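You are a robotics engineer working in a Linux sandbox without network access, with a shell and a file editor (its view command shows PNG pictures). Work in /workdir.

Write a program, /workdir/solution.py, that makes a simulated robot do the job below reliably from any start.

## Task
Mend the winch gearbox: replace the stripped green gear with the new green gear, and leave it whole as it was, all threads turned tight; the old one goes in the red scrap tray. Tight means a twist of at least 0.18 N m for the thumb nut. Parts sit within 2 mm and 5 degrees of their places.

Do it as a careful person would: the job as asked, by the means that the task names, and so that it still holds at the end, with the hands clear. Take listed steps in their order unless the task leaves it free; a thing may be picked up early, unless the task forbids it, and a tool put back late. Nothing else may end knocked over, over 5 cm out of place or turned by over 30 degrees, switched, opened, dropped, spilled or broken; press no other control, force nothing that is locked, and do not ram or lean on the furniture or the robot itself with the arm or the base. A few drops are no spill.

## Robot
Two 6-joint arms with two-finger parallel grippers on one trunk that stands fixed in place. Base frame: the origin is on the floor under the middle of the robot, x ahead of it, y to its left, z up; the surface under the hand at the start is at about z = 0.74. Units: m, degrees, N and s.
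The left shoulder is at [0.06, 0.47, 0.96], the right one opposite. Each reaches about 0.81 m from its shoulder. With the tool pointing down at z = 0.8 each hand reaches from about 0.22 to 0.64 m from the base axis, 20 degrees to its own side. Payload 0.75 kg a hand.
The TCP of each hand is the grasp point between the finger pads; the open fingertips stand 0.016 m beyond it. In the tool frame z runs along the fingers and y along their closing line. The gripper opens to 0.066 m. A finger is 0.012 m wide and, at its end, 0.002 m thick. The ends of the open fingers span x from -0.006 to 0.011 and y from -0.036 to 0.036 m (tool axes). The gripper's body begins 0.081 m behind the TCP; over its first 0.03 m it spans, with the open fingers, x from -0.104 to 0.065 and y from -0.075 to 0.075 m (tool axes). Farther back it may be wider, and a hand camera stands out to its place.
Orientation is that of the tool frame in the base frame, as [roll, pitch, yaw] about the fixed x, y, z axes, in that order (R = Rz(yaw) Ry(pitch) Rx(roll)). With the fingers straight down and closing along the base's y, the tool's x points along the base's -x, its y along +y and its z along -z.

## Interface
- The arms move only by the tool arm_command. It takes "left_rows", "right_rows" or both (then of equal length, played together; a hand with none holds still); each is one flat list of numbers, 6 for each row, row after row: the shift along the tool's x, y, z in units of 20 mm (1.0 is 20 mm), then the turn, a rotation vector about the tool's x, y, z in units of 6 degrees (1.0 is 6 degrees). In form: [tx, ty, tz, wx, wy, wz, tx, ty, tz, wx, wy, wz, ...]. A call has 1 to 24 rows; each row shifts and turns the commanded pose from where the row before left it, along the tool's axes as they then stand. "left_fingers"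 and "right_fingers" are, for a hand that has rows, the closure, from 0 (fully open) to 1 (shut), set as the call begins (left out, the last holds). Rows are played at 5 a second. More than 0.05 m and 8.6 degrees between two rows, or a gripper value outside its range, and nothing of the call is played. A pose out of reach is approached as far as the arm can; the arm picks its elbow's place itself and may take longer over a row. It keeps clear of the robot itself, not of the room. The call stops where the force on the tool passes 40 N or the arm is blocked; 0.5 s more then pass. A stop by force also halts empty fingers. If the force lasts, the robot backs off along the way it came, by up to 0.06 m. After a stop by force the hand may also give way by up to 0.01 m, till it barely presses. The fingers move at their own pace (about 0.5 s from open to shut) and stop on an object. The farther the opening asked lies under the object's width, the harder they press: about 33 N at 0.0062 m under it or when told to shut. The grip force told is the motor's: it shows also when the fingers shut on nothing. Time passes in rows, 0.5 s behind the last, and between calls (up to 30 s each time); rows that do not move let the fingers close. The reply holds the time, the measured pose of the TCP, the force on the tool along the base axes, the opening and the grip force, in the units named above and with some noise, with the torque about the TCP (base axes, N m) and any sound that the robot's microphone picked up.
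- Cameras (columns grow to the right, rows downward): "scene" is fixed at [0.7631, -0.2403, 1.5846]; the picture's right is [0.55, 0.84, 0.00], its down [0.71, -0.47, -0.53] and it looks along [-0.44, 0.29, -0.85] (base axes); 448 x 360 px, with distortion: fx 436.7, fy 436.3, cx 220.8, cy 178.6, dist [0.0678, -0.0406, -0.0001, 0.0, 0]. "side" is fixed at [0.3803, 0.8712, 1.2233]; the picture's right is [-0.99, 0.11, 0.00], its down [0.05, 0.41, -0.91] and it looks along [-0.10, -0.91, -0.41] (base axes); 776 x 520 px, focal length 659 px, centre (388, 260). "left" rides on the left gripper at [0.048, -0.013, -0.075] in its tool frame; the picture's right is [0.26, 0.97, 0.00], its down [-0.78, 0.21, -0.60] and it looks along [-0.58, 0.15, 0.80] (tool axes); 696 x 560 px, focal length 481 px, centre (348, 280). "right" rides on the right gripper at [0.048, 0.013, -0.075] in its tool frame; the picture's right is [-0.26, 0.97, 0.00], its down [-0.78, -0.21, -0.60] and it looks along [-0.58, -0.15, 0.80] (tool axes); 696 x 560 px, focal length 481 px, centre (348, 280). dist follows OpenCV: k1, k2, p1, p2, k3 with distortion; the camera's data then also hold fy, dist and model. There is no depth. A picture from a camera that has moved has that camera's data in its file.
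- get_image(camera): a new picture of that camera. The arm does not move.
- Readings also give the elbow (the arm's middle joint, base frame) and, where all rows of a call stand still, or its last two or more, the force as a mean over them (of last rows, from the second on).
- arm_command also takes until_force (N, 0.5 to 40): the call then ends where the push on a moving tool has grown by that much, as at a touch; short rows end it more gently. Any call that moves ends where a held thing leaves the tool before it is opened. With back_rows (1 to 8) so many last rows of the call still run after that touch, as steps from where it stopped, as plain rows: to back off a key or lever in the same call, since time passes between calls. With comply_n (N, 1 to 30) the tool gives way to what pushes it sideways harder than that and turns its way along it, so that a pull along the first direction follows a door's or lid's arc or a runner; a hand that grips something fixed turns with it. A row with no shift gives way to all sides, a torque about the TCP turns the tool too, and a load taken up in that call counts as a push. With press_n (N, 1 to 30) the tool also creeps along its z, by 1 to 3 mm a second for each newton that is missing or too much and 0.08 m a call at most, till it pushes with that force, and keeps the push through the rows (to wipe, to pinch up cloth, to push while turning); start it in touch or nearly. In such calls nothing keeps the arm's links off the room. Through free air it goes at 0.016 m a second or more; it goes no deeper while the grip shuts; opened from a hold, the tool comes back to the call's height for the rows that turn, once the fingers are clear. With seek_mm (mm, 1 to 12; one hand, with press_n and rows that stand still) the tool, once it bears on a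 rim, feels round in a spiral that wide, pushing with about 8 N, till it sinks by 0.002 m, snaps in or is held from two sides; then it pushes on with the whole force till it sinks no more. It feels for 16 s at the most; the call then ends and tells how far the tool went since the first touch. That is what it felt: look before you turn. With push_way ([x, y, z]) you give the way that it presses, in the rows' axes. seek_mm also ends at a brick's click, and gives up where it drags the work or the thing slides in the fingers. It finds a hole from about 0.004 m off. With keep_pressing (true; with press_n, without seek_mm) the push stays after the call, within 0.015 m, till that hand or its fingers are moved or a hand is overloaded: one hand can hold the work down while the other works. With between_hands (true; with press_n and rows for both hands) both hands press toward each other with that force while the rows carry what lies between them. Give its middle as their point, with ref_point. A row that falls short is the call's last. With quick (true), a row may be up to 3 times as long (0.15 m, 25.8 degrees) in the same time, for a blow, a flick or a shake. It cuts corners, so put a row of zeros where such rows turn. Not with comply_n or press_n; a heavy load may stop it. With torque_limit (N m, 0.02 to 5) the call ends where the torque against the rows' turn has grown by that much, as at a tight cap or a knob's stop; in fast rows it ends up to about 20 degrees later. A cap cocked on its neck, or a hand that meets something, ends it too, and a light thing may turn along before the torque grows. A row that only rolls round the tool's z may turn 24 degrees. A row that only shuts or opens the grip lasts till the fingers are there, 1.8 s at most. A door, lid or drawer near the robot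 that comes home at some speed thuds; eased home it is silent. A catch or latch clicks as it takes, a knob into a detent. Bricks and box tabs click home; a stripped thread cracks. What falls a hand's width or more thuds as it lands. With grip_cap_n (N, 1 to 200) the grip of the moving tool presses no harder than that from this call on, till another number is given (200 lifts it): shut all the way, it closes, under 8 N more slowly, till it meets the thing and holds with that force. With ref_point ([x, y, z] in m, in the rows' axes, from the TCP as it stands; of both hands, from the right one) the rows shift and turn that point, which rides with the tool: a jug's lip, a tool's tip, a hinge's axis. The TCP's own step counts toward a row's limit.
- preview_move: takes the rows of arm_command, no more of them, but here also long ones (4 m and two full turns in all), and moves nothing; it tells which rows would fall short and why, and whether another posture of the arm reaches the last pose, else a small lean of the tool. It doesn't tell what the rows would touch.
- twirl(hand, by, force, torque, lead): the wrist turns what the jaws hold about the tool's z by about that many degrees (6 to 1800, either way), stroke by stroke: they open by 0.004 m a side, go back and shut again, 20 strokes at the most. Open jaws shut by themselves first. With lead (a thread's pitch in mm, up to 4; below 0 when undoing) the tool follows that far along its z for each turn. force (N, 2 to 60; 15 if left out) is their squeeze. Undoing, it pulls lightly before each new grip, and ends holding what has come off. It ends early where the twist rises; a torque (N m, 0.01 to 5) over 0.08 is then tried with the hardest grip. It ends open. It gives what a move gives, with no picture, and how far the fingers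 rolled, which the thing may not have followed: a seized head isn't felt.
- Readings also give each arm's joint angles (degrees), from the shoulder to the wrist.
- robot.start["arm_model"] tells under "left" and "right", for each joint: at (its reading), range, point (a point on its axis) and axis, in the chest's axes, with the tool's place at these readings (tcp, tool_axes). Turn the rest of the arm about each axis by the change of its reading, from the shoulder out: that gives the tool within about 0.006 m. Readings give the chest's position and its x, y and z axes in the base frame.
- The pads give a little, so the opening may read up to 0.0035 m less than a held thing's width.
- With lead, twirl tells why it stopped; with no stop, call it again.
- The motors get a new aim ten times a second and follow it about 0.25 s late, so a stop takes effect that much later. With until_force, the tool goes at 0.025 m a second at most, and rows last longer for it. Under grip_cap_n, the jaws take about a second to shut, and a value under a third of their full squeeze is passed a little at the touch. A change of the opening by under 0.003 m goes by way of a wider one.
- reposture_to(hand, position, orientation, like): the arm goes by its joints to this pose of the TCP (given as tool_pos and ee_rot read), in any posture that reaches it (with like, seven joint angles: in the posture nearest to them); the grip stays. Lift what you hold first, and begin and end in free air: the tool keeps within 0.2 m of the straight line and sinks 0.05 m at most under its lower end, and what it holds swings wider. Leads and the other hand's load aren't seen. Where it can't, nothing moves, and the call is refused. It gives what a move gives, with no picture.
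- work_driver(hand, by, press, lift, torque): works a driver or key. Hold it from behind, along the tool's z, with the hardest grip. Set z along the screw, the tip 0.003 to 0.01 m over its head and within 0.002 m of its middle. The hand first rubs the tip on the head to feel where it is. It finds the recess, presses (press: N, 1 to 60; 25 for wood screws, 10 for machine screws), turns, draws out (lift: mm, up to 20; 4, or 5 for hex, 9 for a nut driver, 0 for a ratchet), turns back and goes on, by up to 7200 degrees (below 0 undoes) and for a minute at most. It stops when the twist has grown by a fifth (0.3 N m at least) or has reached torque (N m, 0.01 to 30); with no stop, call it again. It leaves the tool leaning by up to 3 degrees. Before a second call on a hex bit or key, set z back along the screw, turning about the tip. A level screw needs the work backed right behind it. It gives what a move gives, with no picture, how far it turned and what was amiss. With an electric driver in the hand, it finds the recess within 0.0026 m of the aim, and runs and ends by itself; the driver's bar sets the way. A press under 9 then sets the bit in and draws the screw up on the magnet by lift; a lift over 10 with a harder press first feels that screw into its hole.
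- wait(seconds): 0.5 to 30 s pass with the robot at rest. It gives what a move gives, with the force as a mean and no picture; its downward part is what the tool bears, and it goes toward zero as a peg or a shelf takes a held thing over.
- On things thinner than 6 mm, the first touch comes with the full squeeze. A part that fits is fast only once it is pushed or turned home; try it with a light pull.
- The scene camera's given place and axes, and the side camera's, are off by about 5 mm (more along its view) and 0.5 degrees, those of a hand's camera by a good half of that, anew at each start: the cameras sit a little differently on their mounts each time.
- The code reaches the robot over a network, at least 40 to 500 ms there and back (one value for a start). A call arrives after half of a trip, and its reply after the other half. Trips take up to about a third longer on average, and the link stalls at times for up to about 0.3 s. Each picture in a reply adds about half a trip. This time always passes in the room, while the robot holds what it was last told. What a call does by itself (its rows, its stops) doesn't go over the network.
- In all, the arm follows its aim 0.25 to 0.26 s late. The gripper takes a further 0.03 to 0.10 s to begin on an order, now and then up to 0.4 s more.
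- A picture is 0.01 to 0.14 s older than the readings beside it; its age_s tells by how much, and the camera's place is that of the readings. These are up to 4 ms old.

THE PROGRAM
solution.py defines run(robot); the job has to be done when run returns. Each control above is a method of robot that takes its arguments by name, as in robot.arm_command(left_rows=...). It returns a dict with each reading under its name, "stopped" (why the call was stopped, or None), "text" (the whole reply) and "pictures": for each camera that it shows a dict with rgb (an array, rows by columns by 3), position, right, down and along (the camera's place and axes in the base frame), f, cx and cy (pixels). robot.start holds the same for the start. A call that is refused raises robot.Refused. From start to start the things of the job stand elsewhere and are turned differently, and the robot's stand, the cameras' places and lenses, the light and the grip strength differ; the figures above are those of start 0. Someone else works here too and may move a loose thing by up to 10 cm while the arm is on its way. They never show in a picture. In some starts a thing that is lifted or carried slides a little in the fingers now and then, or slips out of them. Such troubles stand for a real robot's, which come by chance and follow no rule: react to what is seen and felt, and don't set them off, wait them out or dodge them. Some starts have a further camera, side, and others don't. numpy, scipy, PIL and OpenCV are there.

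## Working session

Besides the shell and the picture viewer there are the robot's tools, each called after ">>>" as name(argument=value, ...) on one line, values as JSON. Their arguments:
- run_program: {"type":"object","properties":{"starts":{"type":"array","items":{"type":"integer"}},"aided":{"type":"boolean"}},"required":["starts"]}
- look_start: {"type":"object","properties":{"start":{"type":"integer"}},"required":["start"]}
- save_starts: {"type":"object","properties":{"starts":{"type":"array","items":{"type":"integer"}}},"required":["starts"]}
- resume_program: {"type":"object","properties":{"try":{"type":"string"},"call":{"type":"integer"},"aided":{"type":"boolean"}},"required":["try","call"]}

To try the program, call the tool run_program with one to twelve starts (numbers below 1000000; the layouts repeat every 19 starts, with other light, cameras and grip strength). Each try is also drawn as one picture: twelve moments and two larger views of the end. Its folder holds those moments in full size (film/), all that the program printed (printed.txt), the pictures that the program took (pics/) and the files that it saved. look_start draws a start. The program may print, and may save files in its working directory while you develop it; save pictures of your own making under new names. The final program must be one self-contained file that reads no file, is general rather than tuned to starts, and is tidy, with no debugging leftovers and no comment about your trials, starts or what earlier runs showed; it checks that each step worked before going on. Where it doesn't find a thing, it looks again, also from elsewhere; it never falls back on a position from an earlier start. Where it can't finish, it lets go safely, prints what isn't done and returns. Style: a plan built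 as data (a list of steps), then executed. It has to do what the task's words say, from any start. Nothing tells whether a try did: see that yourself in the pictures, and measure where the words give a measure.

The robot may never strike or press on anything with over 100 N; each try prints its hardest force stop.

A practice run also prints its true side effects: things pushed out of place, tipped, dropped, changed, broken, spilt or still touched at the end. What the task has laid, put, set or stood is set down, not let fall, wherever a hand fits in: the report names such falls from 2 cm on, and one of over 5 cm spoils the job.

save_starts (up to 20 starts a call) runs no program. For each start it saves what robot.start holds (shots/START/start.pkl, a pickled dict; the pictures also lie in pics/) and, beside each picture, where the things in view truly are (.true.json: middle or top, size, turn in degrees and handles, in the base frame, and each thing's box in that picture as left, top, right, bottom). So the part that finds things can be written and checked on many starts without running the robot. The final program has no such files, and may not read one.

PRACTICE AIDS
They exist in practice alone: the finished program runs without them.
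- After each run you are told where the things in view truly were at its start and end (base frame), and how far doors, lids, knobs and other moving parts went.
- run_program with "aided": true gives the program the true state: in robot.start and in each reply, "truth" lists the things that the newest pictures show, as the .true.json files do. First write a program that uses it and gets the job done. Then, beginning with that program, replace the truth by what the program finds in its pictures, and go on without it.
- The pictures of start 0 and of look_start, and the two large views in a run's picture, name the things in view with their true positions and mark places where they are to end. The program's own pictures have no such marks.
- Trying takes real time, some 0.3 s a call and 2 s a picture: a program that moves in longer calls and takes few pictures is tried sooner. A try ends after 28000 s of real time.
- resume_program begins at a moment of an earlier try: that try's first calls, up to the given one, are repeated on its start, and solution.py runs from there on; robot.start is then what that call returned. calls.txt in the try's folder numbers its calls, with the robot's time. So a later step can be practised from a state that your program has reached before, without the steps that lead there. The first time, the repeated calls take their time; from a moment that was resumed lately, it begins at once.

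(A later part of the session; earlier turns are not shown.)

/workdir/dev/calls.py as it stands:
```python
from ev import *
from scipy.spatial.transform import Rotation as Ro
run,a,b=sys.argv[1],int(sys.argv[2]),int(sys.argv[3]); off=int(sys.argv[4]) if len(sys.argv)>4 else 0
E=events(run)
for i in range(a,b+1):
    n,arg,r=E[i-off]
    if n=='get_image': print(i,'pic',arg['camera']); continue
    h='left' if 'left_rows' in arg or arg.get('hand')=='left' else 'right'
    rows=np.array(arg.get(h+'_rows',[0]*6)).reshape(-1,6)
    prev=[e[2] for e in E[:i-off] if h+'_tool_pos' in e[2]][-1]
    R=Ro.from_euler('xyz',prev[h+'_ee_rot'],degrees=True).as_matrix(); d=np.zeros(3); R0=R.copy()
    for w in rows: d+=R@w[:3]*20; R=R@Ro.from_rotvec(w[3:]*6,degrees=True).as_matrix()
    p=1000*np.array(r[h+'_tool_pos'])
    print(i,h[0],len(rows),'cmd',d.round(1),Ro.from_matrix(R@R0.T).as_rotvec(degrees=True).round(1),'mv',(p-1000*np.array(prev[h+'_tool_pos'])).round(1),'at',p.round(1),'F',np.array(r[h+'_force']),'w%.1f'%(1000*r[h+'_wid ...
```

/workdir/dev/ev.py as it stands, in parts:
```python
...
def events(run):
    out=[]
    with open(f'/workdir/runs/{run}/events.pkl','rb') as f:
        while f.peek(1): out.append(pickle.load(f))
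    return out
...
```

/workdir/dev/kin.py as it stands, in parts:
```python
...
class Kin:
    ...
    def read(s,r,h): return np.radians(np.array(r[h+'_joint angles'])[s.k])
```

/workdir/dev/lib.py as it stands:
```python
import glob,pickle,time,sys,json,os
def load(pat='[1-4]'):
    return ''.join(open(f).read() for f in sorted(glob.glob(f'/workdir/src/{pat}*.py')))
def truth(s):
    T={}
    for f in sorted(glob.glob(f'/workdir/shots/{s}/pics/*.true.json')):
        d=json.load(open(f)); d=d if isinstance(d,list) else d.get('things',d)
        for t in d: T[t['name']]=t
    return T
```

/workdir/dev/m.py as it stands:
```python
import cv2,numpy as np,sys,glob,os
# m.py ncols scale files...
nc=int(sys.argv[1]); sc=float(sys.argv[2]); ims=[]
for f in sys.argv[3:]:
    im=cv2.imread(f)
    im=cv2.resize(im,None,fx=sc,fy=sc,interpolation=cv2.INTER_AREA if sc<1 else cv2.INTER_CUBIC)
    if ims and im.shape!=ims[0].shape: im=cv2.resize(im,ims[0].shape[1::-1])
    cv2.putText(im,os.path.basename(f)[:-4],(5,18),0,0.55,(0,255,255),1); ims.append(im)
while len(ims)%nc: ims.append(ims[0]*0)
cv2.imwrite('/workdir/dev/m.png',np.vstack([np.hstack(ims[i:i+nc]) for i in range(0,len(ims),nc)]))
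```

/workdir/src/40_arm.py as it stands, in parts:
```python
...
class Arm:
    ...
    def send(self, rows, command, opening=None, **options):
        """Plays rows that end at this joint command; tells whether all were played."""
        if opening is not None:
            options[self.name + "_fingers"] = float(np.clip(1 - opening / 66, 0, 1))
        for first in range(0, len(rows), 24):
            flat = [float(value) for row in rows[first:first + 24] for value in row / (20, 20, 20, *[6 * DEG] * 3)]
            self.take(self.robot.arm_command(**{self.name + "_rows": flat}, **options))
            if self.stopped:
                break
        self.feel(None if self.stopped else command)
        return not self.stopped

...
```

>>> run_program(starts=[0,4,7,12,15,9], aided=true)

```text
start 0: the program ran to its end; ended at 838 s after 457 calls; force stops 0; side effects: none; picture: runs/026_start0/film.png
truly, at the start (base frame, m): gearbox case middle [0.437, 0.046, 0.786], turned -113.0 degrees; orange gear middle [0.444, 0.063, 0.795], turned -113.0 degrees; green gear middle [0.413, 0.346, 0.764], turned -134.0 degrees; blue drum gear middle [0.416, -0.004, 0.804], turned -113.0 degrees; bridge bar middle [0.437, 0.046, 0.822], turned -113.0 degrees; thumb nut middle [0.475, 0.138, 0.832], turned -113.0 degrees; thumb nut middle [0.398, -0.046, 0.832], turned -113.0 degrees; stripped green gear middle [0.432, 0.028, 0.8], turned -113.0 degrees; winch scrap top [0.438, -0.162, 0.744], turned -102.0 degrees; red scrap tray middle [0.438, -0.162, 0.755], turned -102.0 degrees; peg board middle [0.446, 0.295, 0.752], turned -75.0 degrees; model wheel middle [0.644, -0.05, 0.755], turned -58.0 degrees; nine-hole beam middle [0.61, -0.21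, 0.745], turned -28.0 degrees; wheels tray middle [0.67, -0.05, 0.76], turned -90.0 degrees; thirty-six-tooth gear middle [0.63, 0.111, 0.747], turned -78.0 degrees; twenty-four-tooth gear middle [0.63, 0.17, 0.747], turned -50.0 degrees
truly, at the end (base frame, m): gearbox case middle [0.432, 0.033, 0.786], turned -109.0 degrees; orange gear middle [0.438, 0.05, 0.795], turned -108.0 degrees; green gear middle [0.426, 0.016, 0.8], turned 166.0 degrees; blue drum gear middle [0.414, -0.018, 0.804], turned -105.0 degrees; bridge bar middle [0.432, 0.033, 0.822], turned -109.0 degrees; thumb nut middle [0.465, 0.127, 0.832], turned 154.0 degrees; thumb nut middle [0.398, -0.062, 0.832], turned 105.0 degrees; stripped green gear middle [0.444, -0.164, 0.761], turned -134.0 degrees; winch scrap top [0.438, -0.162, 0.744], turned -102.0 degrees; peg board middle [0.446, 0.295, 0.752], turned -75.0 degrees; main mouse middle [0.466, 0.674, 0.761], turned -48.0 degrees; hard mouse pad middle [0.437, 0.693, 0.741], turned -87.0 degrees; memory stick middle [0.584, 0.484, 0.744], turned -70.0 degrees; fifteen-hole beam middle [0.628, 0.384, 0.749], turned -88.0 degrees; red scrap tray middle [0.438, -0.162, 0.755], turned -102.0 degrees; rubber stamp middle [0.63, -0.65, 0.779], turned -90.0 degrees
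truly, parts that move: generator crank turns from 0 (shut) to 360 (open) degrees: -0 at the start, -0 to -0 on the way, -0 at the end; main mouse second button slides from 0 (shut) to 1 (open) mm: -0 at the start, -0 to -0 on the way, -0 at the end; tower power button slides from 0 (shut) to 2 (open) mm: -0 at the start, -0 to -0 on the way, -0 at the end; top drawer slides from 0 (shut) to 380 (open) mm: 0 at the start, 0 to 0 on the way, 0 at the end
unscrew the drum-end nut: the fingers do not get round the drum-end nut
fit the new gear: the new gear does not show in the fingers
Reached step 13 of 13

start 4: the program ran to its end; ended at 1069 s after 569 calls; force stops 1, the hardest at 40 N; side effects: none; picture: runs/026_start4/film.png
truly, at the start (base frame, m): gearbox case middle [0.479, -0.094, 0.786], turned -97.0 degrees; orange gear middle [0.481, -0.076, 0.795], turned -97.0 degrees; green gear middle [0.461, 0.157, 0.765], turned 129.0 degrees; blue drum gear middle [0.472, -0.148, 0.804], turned -97.0 degrees; bridge bar middle [0.479, -0.094, 0.822], turned -97.0 degrees; thumb nut middle [0.492, 0.005, 0.832], turned -97.0 degrees; thumb nut middle [0.466, -0.194, 0.832], turned -97.0 degrees; stripped green gear middle [0.479, -0.113, 0.8], turned -97.0 degrees; winch scrap top [0.466, -0.357, 0.744], turned -81.0 degrees; peg board middle [0.447, 0.209, 0.752], turned -85.0 degrees; red scrap tray middle [0.466, -0.357, 0.755], turned -81.0 degrees; twenty-four-tooth gear middle [0.63, 0.07, 0.747], turned -50.0 degrees; thirty-six-tooth gear middle [0.63, 0.011, 0.747], turned -78.0 degrees; forty-tooth gear middle [0.63, 0.129, 0.747], turned -126.0 degrees; gears tray middle [0.66, 0.07, 0.76], turned -90.0 degrees; nine-hole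 beam middle [0.61, -0.31, 0.745], turned -28.0 degrees
truly, at the end (base frame, m): gearbox case middle [0.476, -0.095, 0.786], turned -98.0 degrees; orange gear middle [0.479, -0.076, 0.795], turned -96.0 degrees; green gear middle [0.474, -0.112, 0.8], turned 81.0 degrees; blue drum gear middle [0.471, -0.151, 0.83], turned -99.0 degrees; bridge bar middle [0.357, -0.172, 0.744], turned -90.0 degrees; thumb nut middle [0.376, 0.068, 0.747], turned 59.0 degrees; thumb nut middle [0.39, -0.573, 0.747], turned 69.0 degrees; stripped green gear middle [0.471, -0.359, 0.761], turned -113.0 degrees; winch scrap top [0.466, -0.357, 0.744], turned -81.0 degrees; programming lead plug middle [0.582, 0.619, 0.968], turned -90.0 degrees; main mouse middle [0.466, 0.574, 0.761], turned -48.0 degrees; red scrap tray middle [0.466, -0.357, 0.755], turned -81.0 degrees; hard mouse pad middle [0.437, 0.593, 0.741], turned -87.0 degrees; main mouse second button middle [0.496, 0.581, 0.767], slid to -0.0 (shut 0.0, open 0.001); tower power button middle [0.591, 0.58, 0.854], slid to -0.0 (shut 0.0, open 0.002); disc tray middle [0.658, 0.582, 1.036], slid to 0.0 (shut 0.0, open 0.14)
truly, parts that move: main mouse second button slides from 0 (shut) to 1 (open) mm: -0 at the start, -0 to -0 on the way, -0 at the end; main mouse main button slides from 0 (shut) to 1 (open) mm: -0 at the start, -0 to -0 on the way, -0 at the end; main mouse wheel turns from 0 (shut) to 360 (open) degrees: -0 at the start, -0 to -0 on the way, -0 at the end; generator crank turns from 0 (shut) to 360 (open) degrees: -0 at the start, -0 to -0 on the way, -0 at the end; generator pinion turns from 0 (shut) to 360 (open) degrees: 0 at the start, 0 to 0 on the way, 0 at the end; tower power button slides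 from 0 (shut) to 2 (open) mm: -0 at the start, -0 to -0 on the way, -0 at the end; disc tray slides from 0 (shut) to 140 (open) mm: 0 at the start, 0 to 0 on the way, 0 at the end
unscrew the motor-end nut: the fingers do not get round the motor-end nut
fit the drum gear: the drum gear is not down on its seat
fit the drum gear: the drum gear is no longer where it was
fit the drum gear: the drum gear is no longer where it was
fit the drum gear: the drum gear is no longer where it was
fit the drum gear: the drum gear is no longer where it was
fit the drum gear: the drum gear is no longer where it was
fit the drum gear: the drum gear is no longer where it was
fit the drum gear: the drum gear is no longer where it was
Not done from fit the drum gear

start 7: the program ran to its end; ended at 870 s after 447 calls; force stops 0; side effects: none; picture: runs/026_start7/film.png
truly, at the start (base frame, m): gearbox case middle [0.288, -0.021, 0.786], turned -89.0 degrees; orange gear middle [0.288, -0.003, 0.795], turned -89.0 degrees; green gear middle [0.431, 0.13, 0.757], turned -106.0 degrees; blue drum gear middle [0.289, -0.075, 0.804], turned -89.0 degrees; bridge bar middle [0.288, -0.021, 0.822], turned -89.0 degrees; thumb nut middle [0.286, 0.079, 0.832], turned -89.0 degrees; thumb nut middle [0.29, -0.121, 0.832], turned -89.0 degrees; stripped green gear middle [0.291, -0.039, 0.8], turned -89.0 degrees; winch scrap top [0.365, -0.288, 0.744], turned -81.0 degrees; red scrap tray middle [0.365, -0.288, 0.755], turned -81.0 degrees; nine-hole beam middle [0.51, -0.26, 0.745], turned -28.0 degrees; thirty-six-tooth gear middle [0.53, 0.061, 0.747], turned -78.0 degrees; twenty-four-tooth gear middle [0.53, 0.12, 0.747], turned -50.0 degrees; thirty-six-tooth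 gear middle [0.54, -0.34, 0.743], turned -90.0 degrees; model wheel middle [0.544, -0.1, 0.755], turned -58.0 degrees; peg board middle [0.316, 0.253, 0.752], turned -92.0 degrees
truly, at the end (base frame, m): gearbox case middle [0.285, -0.023, 0.786], turned -90.0 degrees; orange gear middle [0.285, -0.005, 0.795], turned -88.0 degrees; green gear middle [0.285, -0.041, 0.8], turned -135.0 degrees; blue drum gear middle [0.285, -0.077, 0.804], turned -99.0 degrees; bridge bar middle [0.285, -0.023, 0.822], turned -90.0 degrees; thumb nut middle [0.285, 0.077, 0.832], turned 40.0 degrees; thumb nut middle [0.285, -0.123, 0.832], turned -148.0 degrees; stripped green gear middle [0.371, -0.288, 0.761], turned -113.0 degrees; winch scrap top [0.366, -0.288, 0.744], turned -81.0 degrees; tower power button middle [0.491, 0.63, 0.854], slid to -0.0 (shut 0.0, open 0.002); main mouse middle [0.366, 0.624, 0.761], turned -48.0 degrees; main mouse second button middle [0.396, 0.631, 0.767], slid to -0.0 (shut 0.0, open 0.001); red scrap tray middle [0.366, -0.288, 0.755], turned -81.0 degrees; hard mouse pad middle [0.337, 0.643, 0.741], turned -87.0 degrees; memory stick middle [0.484, 0.434, 0.744], turned -70.0 degrees; peg board middle [0.316, 0.253, 0.752], turned -92.0 degrees
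truly, parts that move: tower power button slides from 0 (shut) to 2 (open) mm: -0 at the start, -0 to -0 on the way, -0 at the end; main mouse second button slides from 0 (shut) to 1 (open) mm: -0 at the start, -0 to -0 on the way, -0 at the end; generator crank turns from 0 (shut) to 360 (open) degrees: -0 at the start, -0 to -0 on the way, -0 at the end; generator pinion turns from 0 (shut) to 360 (open) degrees: 0 at the start, 0 to 0 on the way, 0 at the end; main mouse wheel turns from 0 (shut) to 360 (open) degrees: -0 at the start, -0 to -0 on the way, -0 at the end; main mouse main button slides from 0 (shut) to 1 (open) mm: -0 at the start, -0 to -0 on the way, -0 at the end
Reached step 13 of 13

start 12: the program ran to its end; ended at 611 s after 345 calls; force stops 0; side effects: none; picture: runs/026_start12/film.png
truly, at the start (base frame, m): gearbox case middle [0.394, -0.121, 0.786], turned -91.0 degrees; orange gear middle [0.394, -0.103, 0.795], turned -91.0 degrees; green gear middle [0.364, 0.163, 0.77], turned -46.0 degrees; blue drum gear middle [0.393, -0.175, 0.804], turned -91.0 degrees; bridge bar middle [0.394, -0.121, 0.822], turned -91.0 degrees; thumb nut middle [0.395, -0.021, 0.832], turned -91.0 degrees; thumb nut middle [0.393, -0.221, 0.832], turned -91.0 degrees; stripped green gear middle [0.396, -0.139, 0.8], turned -91.0 degrees; winch scrap top [0.41, -0.373, 0.744], turned -81.0 degrees; red scrap tray middle [0.41, -0.373, 0.755], turned -81.0 degrees; peg board middle [0.421, 0.204, 0.752], turned -81.0 degrees; thirty-six-tooth gear middle [0.58, 0.011, 0.747], turned -78.0 degrees; twenty-four-tooth gear middle [0.58, 0.07, 0.747], turned -50.0 degrees; thirty-six-tooth gear middle [0.59, -0.39, 0.743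], turned -90.0 degrees; nine-hole beam middle [0.56, -0.31, 0.745], turned -28.0 degrees; forty-tooth gear middle [0.58, 0.129, 0.747], turned -126.0 degrees
truly, at the end (base frame, m): gearbox case middle [0.381, -0.119, 0.786], turned -85.0 degrees; orange gear middle [0.379, -0.101, 0.795], turned -83.0 degrees; green gear middle [0.383, -0.138, 0.8], turned -46.0 degrees; blue drum gear middle [0.386, -0.173, 0.804], turned -85.0 degrees; bridge bar middle [0.381, -0.12, 0.822], turned -84.0 degrees; thumb nut middle [0.531, -0.026, 0.754], turned 5.0 degrees; thumb nut middle [0.355, -0.554, 0.747], turned 66.0 degrees; stripped green gear middle [0.413, -0.377, 0.761], turned -114.0 degrees; winch scrap top [0.41, -0.373, 0.744], turned -81.0 degrees; hard mouse pad middle [0.387, 0.593, 0.741], turned -87.0 degrees; red scrap tray middle [0.41, -0.373, 0.755], turned -81.0 degrees; memory stick middle [0.534, 0.384, 0.744], turned -70.0 degrees; peg board middle [0.421, 0.204, 0.752], turned -81.0 degrees; thirty-six-tooth gear middle [0.59, -0.39, 0.743], turned -90.0 degrees; nine-hole beam middle [0.56, -0.31, 0.745], turned -28.0 degrees; generator crank middle [0.663, -0.55, 0.823], turned to -0.0 degrees (shut 0.0, open 360.0)
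truly, parts that move: generator crank turns from 0 (shut) to 360 (open) degrees: -0 at the start, -0 to -0 on the way, -0 at the end; generator pinion turns from 0 (shut) to 360 (open) degrees: 0 at the start, 0 to 0 on the way, 0 at the end; main mouse second button slides from 0 (shut) to 1 (open) mm: -0 at the start, -0 to -0 on the way, -0 at the end; main mouse wheel turns from 0 (shut) to 360 (open) degrees: -0 at the start, -0 to -0 on the way, -0 at the end; main mouse main button slides from 0 (shut) to 1 (open) mm: -0 at the start, -0 to -0 on the way, -0 at the end; tower power button slides from 0 (shut) to 2 (open) mm: -0 at the start, -0 to -0 on the way, -0 at the end; top drawer slides from 0 (shut) to 380 (open) mm: 0 at the start, 0 to 0 on the way, 0 at the end
screw on the motor-end nut: the motor-end nut is not on its stud
screw on the motor-end nut: the motor-end nut is out of reach
screw on the motor-end nut: the motor-end nut is out of reach
screw on the motor-end nut: the motor-end nut is out of reach
screw on the motor-end nut: the motor-end nut is out of reach
screw on the motor-end nut: the motor-end nut is out of reach
screw on the motor-end nut: the motor-end nut is out of reach
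screw on the motor-end nut: the motor-end nut is out of reach
Not done from screw on the motor-end nut

start 15: the program ran to its end; ended at 1419 s after 639 calls; force stops 1, the hardest at 41 N; side effects: none; picture: runs/026_start15/film.png
truly, at the start (base frame, m): gearbox case middle [0.403, -0.068, 0.786], turned -134.0 degrees; orange gear middle [0.415, -0.054, 0.795], turned -134.0 degrees; green gear middle [0.352, 0.088, 0.769], turned -83.0 degrees; blue drum gear middle [0.365, -0.107, 0.804], turned -134.0 degrees; bridge bar middle [0.403, -0.068, 0.822], turned -134.0 degrees; thumb nut middle [0.472, 0.005, 0.832], turned -134.0 degrees; thumb nut middle [0.334, -0.14, 0.832], turned -134.0 degrees; stripped green gear middle [0.392, -0.082, 0.8], turned -134.0 degrees; winch scrap top [0.395, -0.274, 0.744], turned 103.0 degrees; peg board middle [0.38, 0.141, 0.752], turned -65.0 degrees; forty-tooth gear middle [0.58, 0.079, 0.747], turned -126.0 degrees; twenty-four-tooth gear middle [0.58, 0.02, 0.747], turned -50.0 degrees; thirty-six-tooth gear middle [0.58, -0.039, 0.747], turned -78.0 degrees; gears tray middle [0.61, 0.02, 0.76], turned -90.0 degrees; red scrap tray middle [0.395, -0.274, 0.755], turned 103.0 degrees; fifteen-hole beam middle [0.578, 0.234, 0.749], turned -88.0 degrees
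truly, at the end (base frame, m): gearbox case middle [0.402, -0.068, 0.786], turned -134.0 degrees; orange gear middle [0.415, -0.055, 0.795], turned -132.0 degrees; green gear middle [0.39, -0.081, 0.8], turned -96.0 degrees; blue drum gear middle [0.365, -0.108, 0.804], turned -134.0 degrees; bridge bar middle [0.402, -0.068, 0.822], turned -134.0 degrees; thumb nut middle [0.37, 0.273, 0.747], turned 63.0 degrees; thumb nut middle [0.341, -0.569, 0.747], turned 2.0 degrees; stripped green gear middle [0.402, -0.273, 0.761], turned -154.0 degrees; winch scrap top [0.395, -0.274, 0.744], turned 103.0 degrees; programming lead plug middle [0.532, 0.569, 0.968], turned -90.0 degrees; disc tray middle [0.608, 0.532, 1.036], slid to 0.0 (shut 0.0, open 0.14); main mouse middle [0.416, 0.524, 0.761], turned -48.0 degrees; main mouse second button middle [0.446, 0.531, 0.767], slid to -0.0 (shut 0.0, open 0.001); hard mouse pad middle [0.387, 0.543, 0.741], turned -87.0 degrees; red scrap tray middle [0.395, -0.274, 0.755], turned 103.0 degrees; nine-hole beam middle [0.56, -0.36, 0.745], turned -28.0 degrees
truly, parts that move: main mouse second button slides from 0 (shut) to 1 (open) mm: -0 at the start, -0 to -0 on the way, -0 at the end; disc tray slides from 0 (shut) to 140 (open) mm: 0 at the start, 0 to 0 on the way, 0 at the end; main mouse wheel turns from 0 (shut) to 360 (open) degrees: -0 at the start, -0 to -0 on the way, -0 at the end; main mouse main button slides from 0 (shut) to 1 (open) mm: -0 at the start, -0 to -0 on the way, -0 at the end; tower power button slides from 0 (shut) to 2 (open) mm: -0 at the start, -0 to -0 on the way, -0 at the end; top drawer slides from 0 (shut) to 380 (open) mm: 0 at the start, 0 to 0 on the way, 0 at the end; generator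 crank turns from 0 (shut) to 360 (open) degrees: -0 at the start, -0 to -0 on the way, -0 at the end; generator pinion turns from 0 (shut) to 360 (open) degrees: 0 at the start, 0 to 0 on the way, 0 at the end
look the bench over: the scrap tray is not to be seen
look the bench over: the scrap tray is not to be seen
take off the bridge bar: the right hand was stopped
screw on the motor-end nut: the motor-end nut is no longer where it was
screw on the motor-end nut: the motor-end nut is no longer where it was
screw on the motor-end nut: the motor-end nut is no longer where it was
screw on the motor-end nut: the left hand was stopped
screw on the motor-end nut: the left hand cannot reach [631. 209. 770.]
screw on the motor-end nut: the motor-end nut is no longer where it was
screw on the motor-end nut: the motor-end nut is no longer where it was
screw on the motor-end nut: the motor-end nut is no longer where it was
Not done from screw on the motor-end nut

start 9: the program ran to its end; ended at 771 s after 442 calls; force stops 0; side effects: none; picture: runs/026_start9/film.png
truly, at the start (base frame, m): gearbox case middle [0.379, -0.157, 0.786], turned -101.0 degrees; orange gear middle [0.383, -0.139, 0.795], turned -101.0 degrees; green gear middle [0.385, 0.178, 0.764], turned -152.0 degrees; blue drum gear middle [0.369, -0.21, 0.804], turned -101.0 degrees; bridge bar middle [0.379, -0.157, 0.822], turned -101.0 degrees; thumb nut middle [0.398, -0.058, 0.832], turned -101.0 degrees; thumb nut middle [0.361, -0.255, 0.832], turned -101.0 degrees; stripped green gear middle [0.378, -0.175, 0.8], turned -101.0 degrees; winch scrap top [0.41, -0.366, 0.744], turned -83.0 degrees; red scrap tray middle [0.41, -0.366, 0.755], turned -83.0 degrees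; peg board middle [0.418, 0.126, 0.752], turned -83.0 degrees; nine-hole beam middle [0.56, -0.36, 0.745], turned -28.0 degrees; model wheel middle [0.594, -0.2, 0.755], turned -58.0 degrees; twenty-four-tooth gear middle [0.58, 0.02, 0.747], turned -50.0 degrees; thirty-six-tooth gear middle [0.58, -0.039, 0.747], turned -78.0 degrees; thirty-six-tooth gear middle [0.59, -0.44, 0.743], turned -90.0 degrees
truly, at the end (base frame, m): gearbox case middle [0.375, -0.157, 0.786], turned -100.0 degrees; orange gear middle [0.379, -0.139, 0.795], turned -98.0 degrees; green gear middle [0.372, -0.175, 0.8], turned -172.0 degrees; blue drum gear middle [0.366, -0.211, 0.804], turned -100.0 degrees; bridge bar middle [0.376, -0.156, 0.822], turned -100.0 degrees; thumb nut middle [0.392, -0.058, 0.832], turned 174.0 degrees; thumb nut middle [0.358, -0.255, 0.832], turned 163.0 degrees; stripped green gear middle [0.418, -0.367, 0.761], turned -127.0 degrees; winch scrap top [0.411, -0.366, 0.744], turned -83.0 degrees; programming lead plug middle [0.532, 0.569, 0.968], turned -90.0 degrees; main mouse middle [0.416, 0.524, 0.761], turned -48.0 degrees; main mouse second button middle [0.446, 0.531, 0.767], slid to -0.0 (shut 0.0, open 0.001); hard mouse pad middle [0.387, 0.543, 0.741], turned -87.0 degrees; red scrap tray middle [0.411, -0.366, 0.755], turned -83.0 degrees; memory stick middle [0.534, 0.334, 0.744], turned -70.0 degrees; nine-hole beam middle [0.56, -0.36, 0.745], turned -28.0 degrees
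truly, parts that move: main mouse second button slides from 0 (shut) to 1 (open) mm: -0 at the start, -0 to -0 on the way, -0 at the end; main mouse wheel turns from 0 (shut) to 360 (open) degrees: -0 at the start, -0 to -0 on the way, -0 at the end; main mouse main button slides from 0 (shut) to 1 (open) mm: -0 at the start, -0 to -0 on the way, -0 at the end; tower power button slides from 0 (shut) to 2 (open) mm: -0 at the start, -0 to -0 on the way, -0 at the end; generator crank turns from 0 (shut) to 360 (open) degrees: -0 at the start, -0 to -0 on the way, -0 at the end; generator pinion turns from 0 (shut) to 360 (open) degrees: 0 at the start, 0 to 0 on the way, 0 at the end; top drawer slides from 0 (shut) to 380 (open) mm: 0 at the start, 0 to 0 on the way, 0 at the end
Reached step 13 of 13
```

```bash
cd /workdir; cat dev/L.sh; awk '/step 10 /,0' runs/026_start9/log.txt | grep -v -E "surprise|sight_" | sed 's/  */ /g' | cut -c1-150 | head -75
```

```text
#!/bin/bash
# L.sh run from-pattern nlines [width]
awk -v p="$2" -v n="$3" '$0~p&&!f{f=1} f&&c++<n' /workdir/runs/$1/log.txt | grep -v "surprise [0-9]\.\|surprise 1[0-9]\." | sed -e 's/  */ /g; s/\[ /[/g; s/ \]/]/g' | cut -c1-${4:-170}
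CHECKPOINT 319 step 10 screw on the motor-end nut clock 559 cpu 39
n149_measure_motor-end_nut call 321 score 0.62 n 91 [-0.95 0.72 -1.04] [-0.11 -0.27 0.02]
n150_measure_motor-end_nut call 321 score 0.62 n 91 [ 0.01 -0. -0. ] [-0.01 -0.03 0. ]
take motor-end nut right lean 0 roll -4 [ 385.51 -632.7 742.36] tilt 0
n151_measure_motor-end_nut call 323 score 0.55 n 89 [ 0.82 -0.7 1.71] [-0.1 0.71 -0.03]
 shut 26.5 F [-7.7 3.5 3.2]
n152_measure_motor-end_nut call 329 score 0.42 n 67 [-0.06 -1.34 0.26] [ 0.15 -1.6 -0.01]
 in hand [ 0.16 0.34 19.86] [ 1.19 -0.95 -57.28] open 26.5 rel [569.7 96.03 -49.15] tilt [ 0.31 -1.07] yaw 130.2
n154_measure_motor-end_nut call 333 score 0.39 n 67 [-0.2 0. -0.22] [-0.37 0.29 -0.01]
 in hand [-0.07 0.28 20.08] [ 1.61 -1.15 -57.26] open 26.5 rel [ 0.26 -2.67 34.82] tilt [-0.42 0.38] yaw 6.3
n156_measure_motor-end_nut call 335 score 0.43 n 65 [0.81 0.13 1.09] [ 1.03 -0.93 -0.01]
 in hand [ 0.88 0.43 19. ] [ 0.33 -0.63 -57.29] open 26.5 rel [-1.18 0.48 12.6 ] tilt [ 0.95 -0.47] yaw 6.2
 aimed True rel [-0.16 0.83 10.13] tilt [1.2 0.09] yaw 6.2
 touched rel [-0.29 0.12 8.36] tilt [1.24 0.03] yaw 6.2 F [-1.7 -1.5 7.1]
 turned -310 rise 6.02 T [-0.14 -0.04 0.02] roll T -0.02 F [-2.4 -2. 4. ]
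n158_measure_motor-end_nut call 345 score 0.48 n 86 [0.24 0.02 0.53] [-0.01 0.05 0. ]
 rise 6.02 seen +0.53 miss [2.49 2.84 6.9 ]
 shut 26.5 F [-10.5 -13.6 0.7]
 turned -310 rise 4.95 T [-0.01 -0.44 0.05] roll T -0.05 F [-6.6 -8.9 -2.5]
n160_measure_motor-end_nut call 352 score 0.47 n 88 [ 0.1 -0.02 0.26] [ 0.01 -0.01 0. ]
 rise 4.95 seen +0.26 miss [ 0.93 -1.27 0.55]
 shut 26.9 F [-0.9 -0.7 0.8]
 turned -310 rise 3.87 T [ 0.08 -0.56 0.07] roll T -0.07 F [ 0.3 0.8 -0.3]
n162_measure_motor-end_nut call 358 score 0.48 n 89 [0.12 0.03 0.39] [ 0.02 0.05 -0. ]
 rise 3.87 seen +0.39 miss [0.6 0.3 1.21]
 shut 26.5 F [-0.7 0.2 -0.4]
 turned -310 rise 2.79 T [ 0.3 -0.55 0.01] roll T -0.01 F [ -9.6 -12.1 -0.1]
n164_measure_motor-end_nut call 363 score 0.46 n 89 [0.12 0.08 0.49] [ 0.1 -0.02 -0. ]
 rise 2.79 seen +0.49 miss [0.73 0.82 0.87]
 shut 26.5 F [-1.5 -2.2 -1.2]
 turned -310 rise 1.72 T [ 0.09 -0.12 0.03] roll T -0.03 F [-2. -1.4 -0.4]
n166_measure_motor-end_nut call 368 score 0.44 n 88 [0.18 0.06 0.33] [-0.05 0.06 0. ]
 rise 1.72 seen +0.33 miss [-0.14 0.28 0.37]
 shut 26.5 F [ 4.1 5.8 -0.1]
 turned -310 rise 0.64 T [-0.12 0.42 -0.01] roll T 0.01 F [6.2 8. 1.8]
n168_measure_motor-end_nut call 373 score 0.48 n 88 [0.17 0.05 0.42] [-0.08 0.16 0. ]
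 rise 0.64 seen +0.42 miss [-0.02 -0.15 -0.13]
 shut 26.9 F [5.5 7.2 2.1]
 turned -15 rise 0.59 T [0.32 0.01 0.07] roll T -0.07 F [-0.2 -1. 0.6]
 turned -15 rise 0.54 T [ 0.58 -0.19 0.21] roll T -0.21 F [-2.4 -3.1 -0.4]
 turned -5 rise 0.52 T [ 0.42 -0.07 0.25] roll T -0.25 F [ 0. 0.1 -0.2]
 turned -5 rise 0.50 T [ 0.32 -0.06 0.34] roll T -0.34 F [0.4 0.8 0.3]
 turned -5 rise 0.49 T [ 0.32 -0.12 0.4 ] roll T -0.40 F [ 0.3 -1.4 0.1]
n170_measure_motor-end_nut call 383 score 0.51 n 89 [-0.09 -0.49 0.8 ] [-0.27 -0.48 -0. ]
 mounted True rel [0.51 0.05 1.28] tilt [-0.18 -0.52] yaw -0.0
 truth gearbox 376 -157 786 y-100 t0; green g 373 -174 800 y-172 t0; blue dr 367 -210 804 y-99 t0; bridge 376 -156 822 y-99 t0; thumb n 393 -58 832 y1
CHECKPOINT 383 step 11 screw on the drum-end nut clock 664 cpu 42
n171_measure_drum-end_nut call 386 score 0.61 n 91 [-2.88 0.52 -2.85] [-0.14 -1.33 -0.56]
n172_measure_drum-end_nut call 386 score 0.60 n 91 [ 0.01 -0. -0.02] [ 0.03 -0.06 -0. ]
take drum-end nut right lean 0 roll 1 [ 337.49 -551.5 738.64] tilt 3
n173_measure_drum-end_nut call 388 score 0.52 n 89 [0.37 0.45 3.1 ] [-0.47 -0.1 -0.01]
 shut 26.5 F [-0.1 0.5 1.2]
n174_measure_drum-end_nut call 394 score 0.44 n 67 [ 0.02 -0.38 0.2 ] [-0.13 0.09 -0. ]
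 in hand [-1.16 -0.11 19.62] [ 0.13 0.53 -57.29] open 26.5 rel [295.04 23.82 -52.19] tilt [-1.07 -1.97] yaw 144.3
n176_measure_drum-end_nut call 397 score 0.37 n 66 [ 0.89 0.06 -0.4 ] [-0.19 -0.41 0. ]
 in hand [-0.23 0.01 20.02] [ -0.24 0.28 -57.29] open 26.5 rel [-2.14 0.22 32.38] tilt [-0.19 -0.28] yaw -9.5
n178_measure_drum-end_nut call 399 score 0.41 n 67 [0.25 0.08 0.35] [ 0.18 -0.49 -0. ]
 in hand [ 0.09 -0.02 19.67] [ -0.75 0.36 -57.29] open 26.5 rel [-0.69 -0.13 12.21] tilt [ 0.47 -0.53] yaw -9.7
 aimed True rel [-0.69 -0.13 12.21] tilt [ 0.47 -0.53] yaw -9.7
 touched rel [-0.53 0.21 7.68] tilt [ 0.41 -0.44] yaw -9.7 F [-2.4 -1.1 16.1]
 turned -310 rise 6.02 T [-0.24 0.21 0.04] roll T -0.04 F [-3.3 -2.7 14.4]
n180_measure_drum-end_nut call 404 score 0.46 n 89 [-0.01 0.12 0.51] [ 0.03 -0.07 -0. ]
 rise 6.02 seen +0.51 miss [-0.43 0.39 5.35]
 shut 26.5 F [ 5.6 5.3 -2.3]
 turned -310 rise 4.95 T [-0.04 0.11 0.01] roll T -0.01 F [ 3.8 1.6 -2.3]
n182_measure_drum-end_nut call 411 score 0.48 n 89 [0.25 0.15 0.78] [-0.01 0.07 0. ]
 rise 4.95 seen +0.78 miss [ 0.51 -0.34 -0.43]
 shut 26.9 F [ 5.5 3.6 -0.1]
 turned -310 rise 3.87 T [-0.09 0.02 -0.02] roll T 0.02 F [ 1.6 0.9 -0.9]
n184_measure_drum-end_nut call 416 score 0.49 n 89 [0.34 0.27 0.76] [-0.01 0.09 0. ]
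 rise 3.87 seen +0.76 miss [-1.17 0.35 -2.21]
 shut 26.2 F [-4.6 -3.6 2.8]
 turned -310 rise 2.79 T [-0.19 -0.11 0.09] roll T -0.09 F [-1.4 -0.8 3.1]
n186_measure_drum-end_nut call 422 score 0.51 n 89 [0.27 0.29 0.85] [0.04 0.1 0. ]
 rise 2.79 seen +0.85 miss [-0.15 -0.46 -0.79]
```

```bash
cd /workdir && awk '/step 10 /,0' runs/026_start12/log.txt | grep -v -E "surprise" | sed 's/  */ /g' | cut -c1-170 | head -32
```

```text
CHECKPOINT 293 step 10 screw on the motor-end nut clock 524 cpu 41
n141_measure_motor-end_nut call 295 score 0.62 n 91 [-2.35 -1.6 -1.68] [-0.12 0.6 -0.13]
n142_measure_motor-end_nut call 295 score 0.62 n 92 [ 0.02 -0.05 -0.06] [-0.1 0.04 -0.01]
take motor-end nut right lean 0 roll -4 [ 383.69 -632.51 737.77] tilt 1
n143_measure_motor-end_nut call 297 score 0.54 n 88 [1.15 1.05 0.55] [-2.35 -1. 0.03]
 shut 26.4 F [-6.7 4.8 3. ]
n144_measure_motor-end_nut call 302 score 0.44 n 67 [ 1.38 -0.45 -0.08] [-0.1 1.11 -0.06]
 in hand [-1.04 -0.55 20.48] [ -0.94 0.66 -57.28] open 26.4 rel [603.92 3.53 -54.96] tilt [-3.04 0.46] yaw 120.3
n145_sight_right call 306 score 0.55 n 479 [-1.69 -1.98 0.75] [ 0.08 -0.26 0.06]
n146_measure_motor-end_nut call 306 score 0.44 n 68 [-0.49 -0.16 -0.53] [ 1.52 0.04 -0.01]
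 in hand [-1.46 -0.79 21.02] [ -1.62 2.02 -57.24] open 26.4 rel [ 1.51 -2.4 32.79] tilt [1.11 0.35] yaw -0.9
n147_sight_right call 308 score 0.54 n 403 [ 0.33 -0.12 0.28] [-0.04 -0.16 -0.17]
n148_measure_motor-end_nut call 308 score 0.43 n 68 [0.35 0.05 0.34] [ 0.32 -0.12 -0. ]
 in hand [-1.11 -0.68 20.67] [ -1.88 2.25 -57.22] open 26.4 rel [-0.69 0.74 11.16] tilt [ 0.26 -0.04] yaw -1.0
 aimed True rel [ 0.15 0.03 10.32] tilt [-0.16 0.25] yaw -1.0
 touched rel [-0.67 0.23 5.6 ] tilt [0.01 0.23] yaw -0.9 F [-6.7 -8.5 6.6]
 turned -310 rise 6.02 T [-0.36 0.31 0.06] roll T -0.07 F [ 9.5 10.4 11.4]
n149_sight_right call 314 score 0.15 n 271 [ 7.32 -3.08 -0.12] [-0.02 -0.09 -1.01]
n150_sight_right call 314 score 0.31 n 218 [21.32 -1.7 -0.48] [ 0.03 0.07 -6.34]
n151_measure_motor-end_nut call 314 score 0.11 n 90 [ 0.18 -0.09 -2.62] [-0.02 0.03 -0. ]
 rise 6.02 seen -2.62 miss [-21.68 -0.91 6.95]
TROUBLE screw on the motor-end nut the motor-end nut is not on its stud | call 314
n152_measure_motor-end_nut call 319 score 0.31 n 70 [ -2.44 -1.53 -13.09] [-6.89 9.62 0.01]
n153_measure_motor-end_nut call 319 score 0.30 n 71 [ 0.1 0.12 -0.22] [-0.31 0.44 -0. ]
n154_measure_motor-end_nut call 319 score 0.30 n 92 [-1.04 0.16 0.1 ] [-0.57 -3.43 -0.02]
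n155_measure_motor-end_nut call 319 score 0.30 n 92 [ 0.01 -0. 0.02] [-0.01 -0.24 0. ]
TROUBLE screw on the motor-end nut the motor-end nut is out of reach | call 319
n156_measure_motor-end_nut call 324 score 0.43 n 90 [ 2.36 -13.97 -7.36] [-5.73 -9.53 3.22]
n157_measure_motor-end_nut call 324 score 0.43 n 90 [ 0.25 -0.2 -0.49] [-0.54 -0.05 -0.08]
TROUBLE screw on the motor-end nut the motor-end nut is out of reach | call 324
n158_measure_motor-end_nut call 328 score 0.44 n 90 [ 0.54 0.23 -1.89] [0.76 1.07 3.25]
n159_measure_motor-end_nut call 328 score 0.45 n 90 [ 0.11 -0.07 -0.16] [-0.38 0.08 -0.09]
```

```bash
cd /workdir && python3 dev/calls.py 026_start12 308 315; python3 dev/m.py 2 0.7 runs/026_start12/n147_*.jpg runs/026_start12/n150_*.jpg
```

```text
308 pic right
309 r 3 cmd [-2.3 -1.3  0.1] [-0.4  0.7  0. ] mv [-0.6 -0.7 -0.9] at [388.6 -14.4 861.6] F [-5.2 -8.3  0.2] w26.4 J  t556.6  
310 r 6 cmd [ -0.2  -0.5 -11.3] [-0.3  0.2 -0.1] mv [ 0.3  0.8 -4.7] at [388.9 -13.6 856.9] F [-6.7 -8.5  6.6] w26.4 J  t558.4  
311 r 14 cmd [0. 0. 0.] [ 2.2 -0.9 49.9] mv [ 2.8 -0.3 -0.4] at [391.7 -13.9 856.5] F [ 9.5 10.4 11.4] w26.4 J  t561.8  
312 r 1 cmd [0. 0. 0.] [0. 0. 0.] mv [-2.8 -0.7 -6.3] at [388.9 -14.6 850.2] F [4.8 6.6 3. ] w41.4 J  t562.8  
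313 r 14 cmd [0. 0. 0.] [ -2.3   0.6 -49.9] mv [-1.3  0.5  0.4] at [387.6 -14.1 850.6] F [-6.1 -9.5  1.2] w41.4 J  t566.3  
314 pic right
315 l 3 cmd [-0.2 -0.   5.5] [ 0.  -0.3 -0. ] mv [-1.3 -0.2  0.7] at [ 311.4  476.5 1013.7] F [ 0.2  0.3 -6.2] w65.9 J  t568.1  
```

View /workdir/dev/m.png

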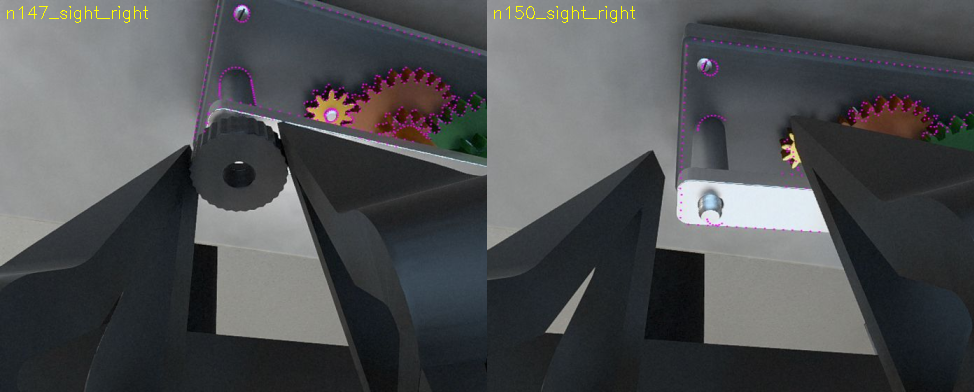

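```bash
cd /workdir && for s in 0 7 9 12 15; do echo "== $s"; awk '/step 10 /,0' runs/026_start$s/log.txt | grep -B3 -A5 "touched" | grep -E "in hand|touched|aimed|seen|measure" | sed 's/  */ /g' | cut -c1-140; done; cat > dev/r1.py <<'E'
from ev import *
for s in (0,7,9,12,15):
    E=events(f'026_start{s}')
    L=open(f'/workdir/runs/026_start{s}/log.txt').read(); L=L[L.index('step 10 '):]
    import re
    for m in re.finditer(r'call (\d+) [^\n]*\n[^\n]*in hand[^\n]*\n +aimed True[^\n]*\n +touched',L):
        c=int(m.group(1))
        for i in range(c,c+10):
            n,a,r=E[i]
            h='left' if 'left_rows' in a else 'right'
            if n=='arm_command' and len(a[h+'_rows'])>=14*6:
                p=[np.array(E[k][2][h+'_tool_pos'])*1000 for k in (i-1,i,i+1,i+2)]
                print(s,i,'stroke',p[1]-p[0],'open',p[2]-p[1],'back',p[3]-p[2],'w',E[i-1][2][h+'_width'],r[h+'_width'],r[h+'_finger_force'],[l for l in r['text'].split('\n') if 'ound' in l]); break
E
cd dev; python3 r1.py
```

```text
== 0
n159_measure_motor-end_nut call 340 score 0.39 n 69 [-0.34 0.38 -0.68] [-0.4 0.81 -0. ]
 in hand [-0.99 0.18 21.2 ] [ -1.84 0.05 -57.27] open 26.4 rel [ 0.04 1.64 10.06] tilt [-0.85 0.51] yaw -1.0
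 aimed True rel [ 0.11 -0.15 9.3 ] tilt [-0.86 1.12] yaw -1.3
 touched rel [ 0.15 -0.47 5.44] tilt [-0.71 1.19] yaw -1.4 F [ 2.4 -2.6 10.3]
n161_measure_motor-end_nut call 348 score 0.41 n 89 [ 0.01 -0.03 0.27] [-0.06 -0.01 0. ]
 rise 6.02 seen +0.27 miss [ 0.91 -0.58 7.16]
n181_measure_drum-end_nut call 409 score 0.38 n 68 [ 0.12 -0.03 0.07] [-0.46 -0.69 0. ]
 in hand [ 0.12 -0.15 21.05] [ -1.36 0.11 -57.28] open 26.7 rel [-0.26 0.35 12.63] tilt [-0.34 -0.94] yaw -2.1
 aimed True rel [-0.26 0.35 12.63] tilt [-0.34 -0.94] yaw -2.1
 touched rel [-0.89 -0.23 7.22] tilt [-0.3 -0.95] yaw -2.0 F [ 1.2 1.3 12.3]
n183_measure_drum-end_nut call 414 score 0.46 n 89 [-0.02 0.35 -0.04] [ 0.03 -0.05 0. ]
 rise 6.02 seen -0.04 miss [0.82 0.95 6.06]
== 7
n236_measure_motor-end_nut call 327 score 0.44 n 71 [-0.05 0.05 -0.05] [-0.49 0.03 -0. ]
 in hand [-1.9 0.56 20.11] [ -1.89 0.75 -57.26] open 26.7 rel [ 1.59 -0.82 12.33] tilt [-0.71 0.05] yaw 5.5
 aimed True rel [-0.24 -0.04 11.52] tilt [-0.22 -0.1 ] yaw 6.2
 touched rel [0.05 0.1 4.43] tilt [-0.47 -0.27] yaw 6.2 F [-1.2 1.5 6.4]
n238_measure_motor-end_nut call 334 score 0.44 n 89 [-0.41 -0.16 0.65] [-0.02 -0.06 -0. ]
 rise 6.02 seen +0.65 miss [1.19 1.13 6.26]
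n258_measure_drum-end_nut call 399 score 0.39 n 71 [-0.05 0.04 -0.04] [-0.56 -0.21 -0. ]
 in hand [-1.51 -0.72 22.14] [ 0.31 -0.29 -57.29] open 26.7 rel [-1.21 -0.46 11.69] tilt [-0.36 -0.24] yaw 31.0
 aimed True rel [ 0.7 0.1 10.77] tilt [-0.84 -0.38] yaw 31.0
 touched rel [ 0.22 -0.54 3.94] tilt [-1. -0.26] yaw 30.9 F [1.8 0.6 8.8]
n260_measure_drum-end_nut call 405 score 0.43 n 88 [0.02 0.5 0.19] [-0.06 0.02 0. ]
 rise 6.02 seen +0.19 miss [0.68 0.83 2.88]
== 9
n156_measure_motor-end_nut call 335 score 0.43 n 65 [0.81 0.13 1.09] [ 1.03 -0.93 -0.01]
 in hand [ 0.88 0.43 19. ] [ 0.33 -0.63 -57.29] open 26.5 rel [-1.18 0.48 12.6 ] tilt [ 0.95 -0.47] yaw 6.2
 aimed True rel [-0.16 0.83 10.13] tilt [1.2 0.09] yaw 6.2
 touched rel [-0.29 0.12 8.36] tilt [1.24 0.03] yaw 6.2 F [-1.7 -1.5 7.1]
n158_measure_motor-end_nut call 345 score 0.48 n 86 [0.24 0.02 0.53] [-0.01 0.05 0. ]
 rise 6.02 seen +0.53 miss [2.49 2.84 6.9 ]
n178_measure_drum-end_nut call 399 score 0.41 n 67 [0.25 0.08 0.35] [ 0.18 -0.49 -0. ]
 in hand [ 0.09 -0.02 19.67] [ -0.75 0.36 -57.29] open 26.5 rel [-0.69 -0.13 12.21] tilt [ 0.47 -0.53] yaw -9.7
 aimed True rel [-0.69 -0.13 12.21] tilt [ 0.47 -0.53] yaw -9.7
 touched rel [-0.53 0.21 7.68] tilt [ 0.41 -0.44] yaw -9.7 F [-2.4 -1.1 16.1]
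n180_measure_drum-end_nut call 404 score 0.46 n 89 [-0.01 0.12 0.51] [ 0.03 -0.07 -0. ]
 rise 6.02 seen +0.51 miss [-0.43 0.39 5.35]
== 12
n148_measure_motor-end_nut call 308 score 0.43 n 68 [0.35 0.05 0.34] [ 0.32 -0.12 -0. ]
 in hand [-1.11 -0.68 20.67] [ -1.88 2.25 -57.22] open 26.4 rel [-0.69 0.74 11.16] tilt [ 0.26 -0.04] yaw -1.0
 aimed True rel [ 0.15 0.03 10.32] tilt [-0.16 0.25] yaw -1.0
 touched rel [-0.67 0.23 5.6 ] tilt [0.01 0.23] yaw -0.9 F [-6.7 -8.5 6.6]
n151_measure_motor-end_nut call 314 score 0.11 n 90 [ 0.18 -0.09 -2.62] [-0.02 0.03 -0. ]
== 15
0 345 stroke [ 0.   0.7 -2. ] open [-0.6  0.8 -4.1] back [-0.6  0.1 -1.2] w 0.0264 0.0264 32.8 []
0 411 stroke [ 0.1 -0.2 -1.4] open [-0.4  0.2 -3.4] back [-0.8 -1.3 -3. ] w 0.0267 0.0264 33.0 []
7 331 stroke [-2.6  1.8 -1.2] open [ 0.5 -0.7 -0.3] back [-0.5 -0.4 -2.5] w 0.0267 0.0267 32.8 []
7 402 stroke [ 0.4 -0.2 -1.3] open [ 0.1 -0.1  0.1] back [-0.6 -0.6 -1.3] w 0.0267 0.0267 32.7 []
9 342 stroke [-0.4  0.3 -2.1] open [-1.2 -1.6 -3.3] back [-0.8 -1.7 -2.4] w 0.0265 0.0265 32.8 []
9 401 stroke [ 0.   0.1 -1.2] open [ 0.6  0.6 -3.3] back [-0.7 -1.5 -1.5] w 0.0265 0.0265 33.1 []
12 311 stroke [ 2.8 -0.3 -0.4] open [-2.8 -0.7 -6.3] back [-1.3  0.5  0.4] w 0.0264 0.0264 33.1 []
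```

```bash
cd /workdir && for s in 0 7 9; do echo "== $s"; awk '/step 10 /,0' runs/026_start$s/log.txt | grep -B6 "mounted" | grep -E "turned|mounted" | sed 's/  */ /g; s/T \[[^]]*\]//; s/F \[.*//' | tr '\n' '|' | cut -c1-700; echo; done; awk '/step 2 /,/step 4 /' runs/026_start9/log.txt | grep -E "seen|box_rise|in hand" | sed 's/  */ /g' | cut -c1-130
```

```text
== 0
 turned -15 rise 0.54  roll T -0.23 | turned -5 rise 0.52  roll T -0.35 | turned -5 rise 0.50  roll T -0.43 | mounted True rel [ 0.4 -0.18 1.07] tilt [-0.37 -0.15] yaw -0.0| turned -5 rise 0.47  roll T -0.26 | turned -5 rise 0.45  roll T -0.34 | turned -5 rise 0.43  roll T -0.44 | mounted True rel [-0.34 -0.2 1.18] tilt [-0.63 -0.13] yaw -0.0|

== 7
 turned -15 rise 0.07  roll T -0.09 | turned -15 rise 0.02  roll T -0.16 | turned -15 rise -0.04  roll T -0.41 | mounted True rel [ 0.69 -0.28 0.52] tilt [-0.22 0.1 ] yaw 0.0| turned -5 rise 0.50  roll T -0.38 | turned -5 rise 0.49  roll T -0.36 | turned -5 rise 0.47  roll T -0.53 | mounted True rel [-0.3 -0.23 0.93] tilt [-0.6 -0.12] yaw 0.0|

== 9
 turned -5 rise 0.52  roll T -0.25 | turned -5 rise 0.50  roll T -0.34 | turned -5 rise 0.49  roll T -0.40 | mounted True rel [0.51 0.05 1.28] tilt [-0.18 -0.52] yaw -0.0| turned -15 rise 0.59  roll T -0.16 | turned -15 rise 0.54  roll T -0.13 | turned -15 rise 0.49  roll T -0.42 | mounted True rel [-0.21 0.31 1.79] tilt [-0.18 -0.16] yaw -0.0|

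 rise 0.00 seen +0.64 miss [0.32 0.84 0.17]
 rise 1.08 seen +0.71 miss [-0.57 1.25 2.04]
 rise 2.15 seen +0.79 miss [-0.34 -0.19 0.73]
 rise 3.23 seen +0.71 miss [-0.4 0.74 0.57]
 rise 4.31 seen +0.75 miss [-1.18 0.03 0.79]
 rise 5.38 seen +0.76 miss [-0.45 -0.58 1.07]
 rise 6.46 seen +0.76 miss [-0.35 -0.54 1.53]
n045_box_rise_right call 90 score 0.55 n 418 [-0.72 0.42 -0.58] [-0.13 -0.61 0.01]
 in hand [-0.52 0.32 18.02] [ 2.38 -0.55 -57.24] open 26.9 rel [-0.2 -0.94 23.41] tilt [-0.55 2.18] yaw 0.2
 in hand [-0.76 -0.03 18.22] [ 0.59 -0.28 -57.29] open 26.9 rel [297.39 39.05 -43.11] tilt [-0.01 1.87] yaw 146.3
 rise 0.00 seen +1.06 miss [ 0.15 0.24 -1.51]
 rise 1.08 seen +1.05 miss [0.38 2.44 4.42]
 rise 2.15 seen +1.14 miss [-0.4 0.99 0.41]
 rise 3.23 seen +1.17 miss [ 0.07 0.25 -0.6 ]
 rise 4.31 seen +1.23 miss [-0.82 -0.13 -1.84]
 rise 5.38 seen +1.25 miss [-0.98 -0.45 -2.81]
 rise 6.46 seen +1.19 miss [-2.84 -1.02 -0.03]
n064_box_rise_right call 145 score 0.57 n 280 [-0.68 -0.43 -0.38] [0.17 0.3 0.21]
 in hand [-1.61 0.15 20.89] [ 1.8 -1.93 -57.24] open 26.5 rel [ 0.99 -1.22 22.14] tilt [-1.84 0.97] yaw 0.4
 in hand [-1.59 0.24 20.63] [ 1.54 -2.41 -57.22] open 26.5 rel [567.95 94.7 -44.12] tilt [0.48 0.25] yaw 130.3
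```

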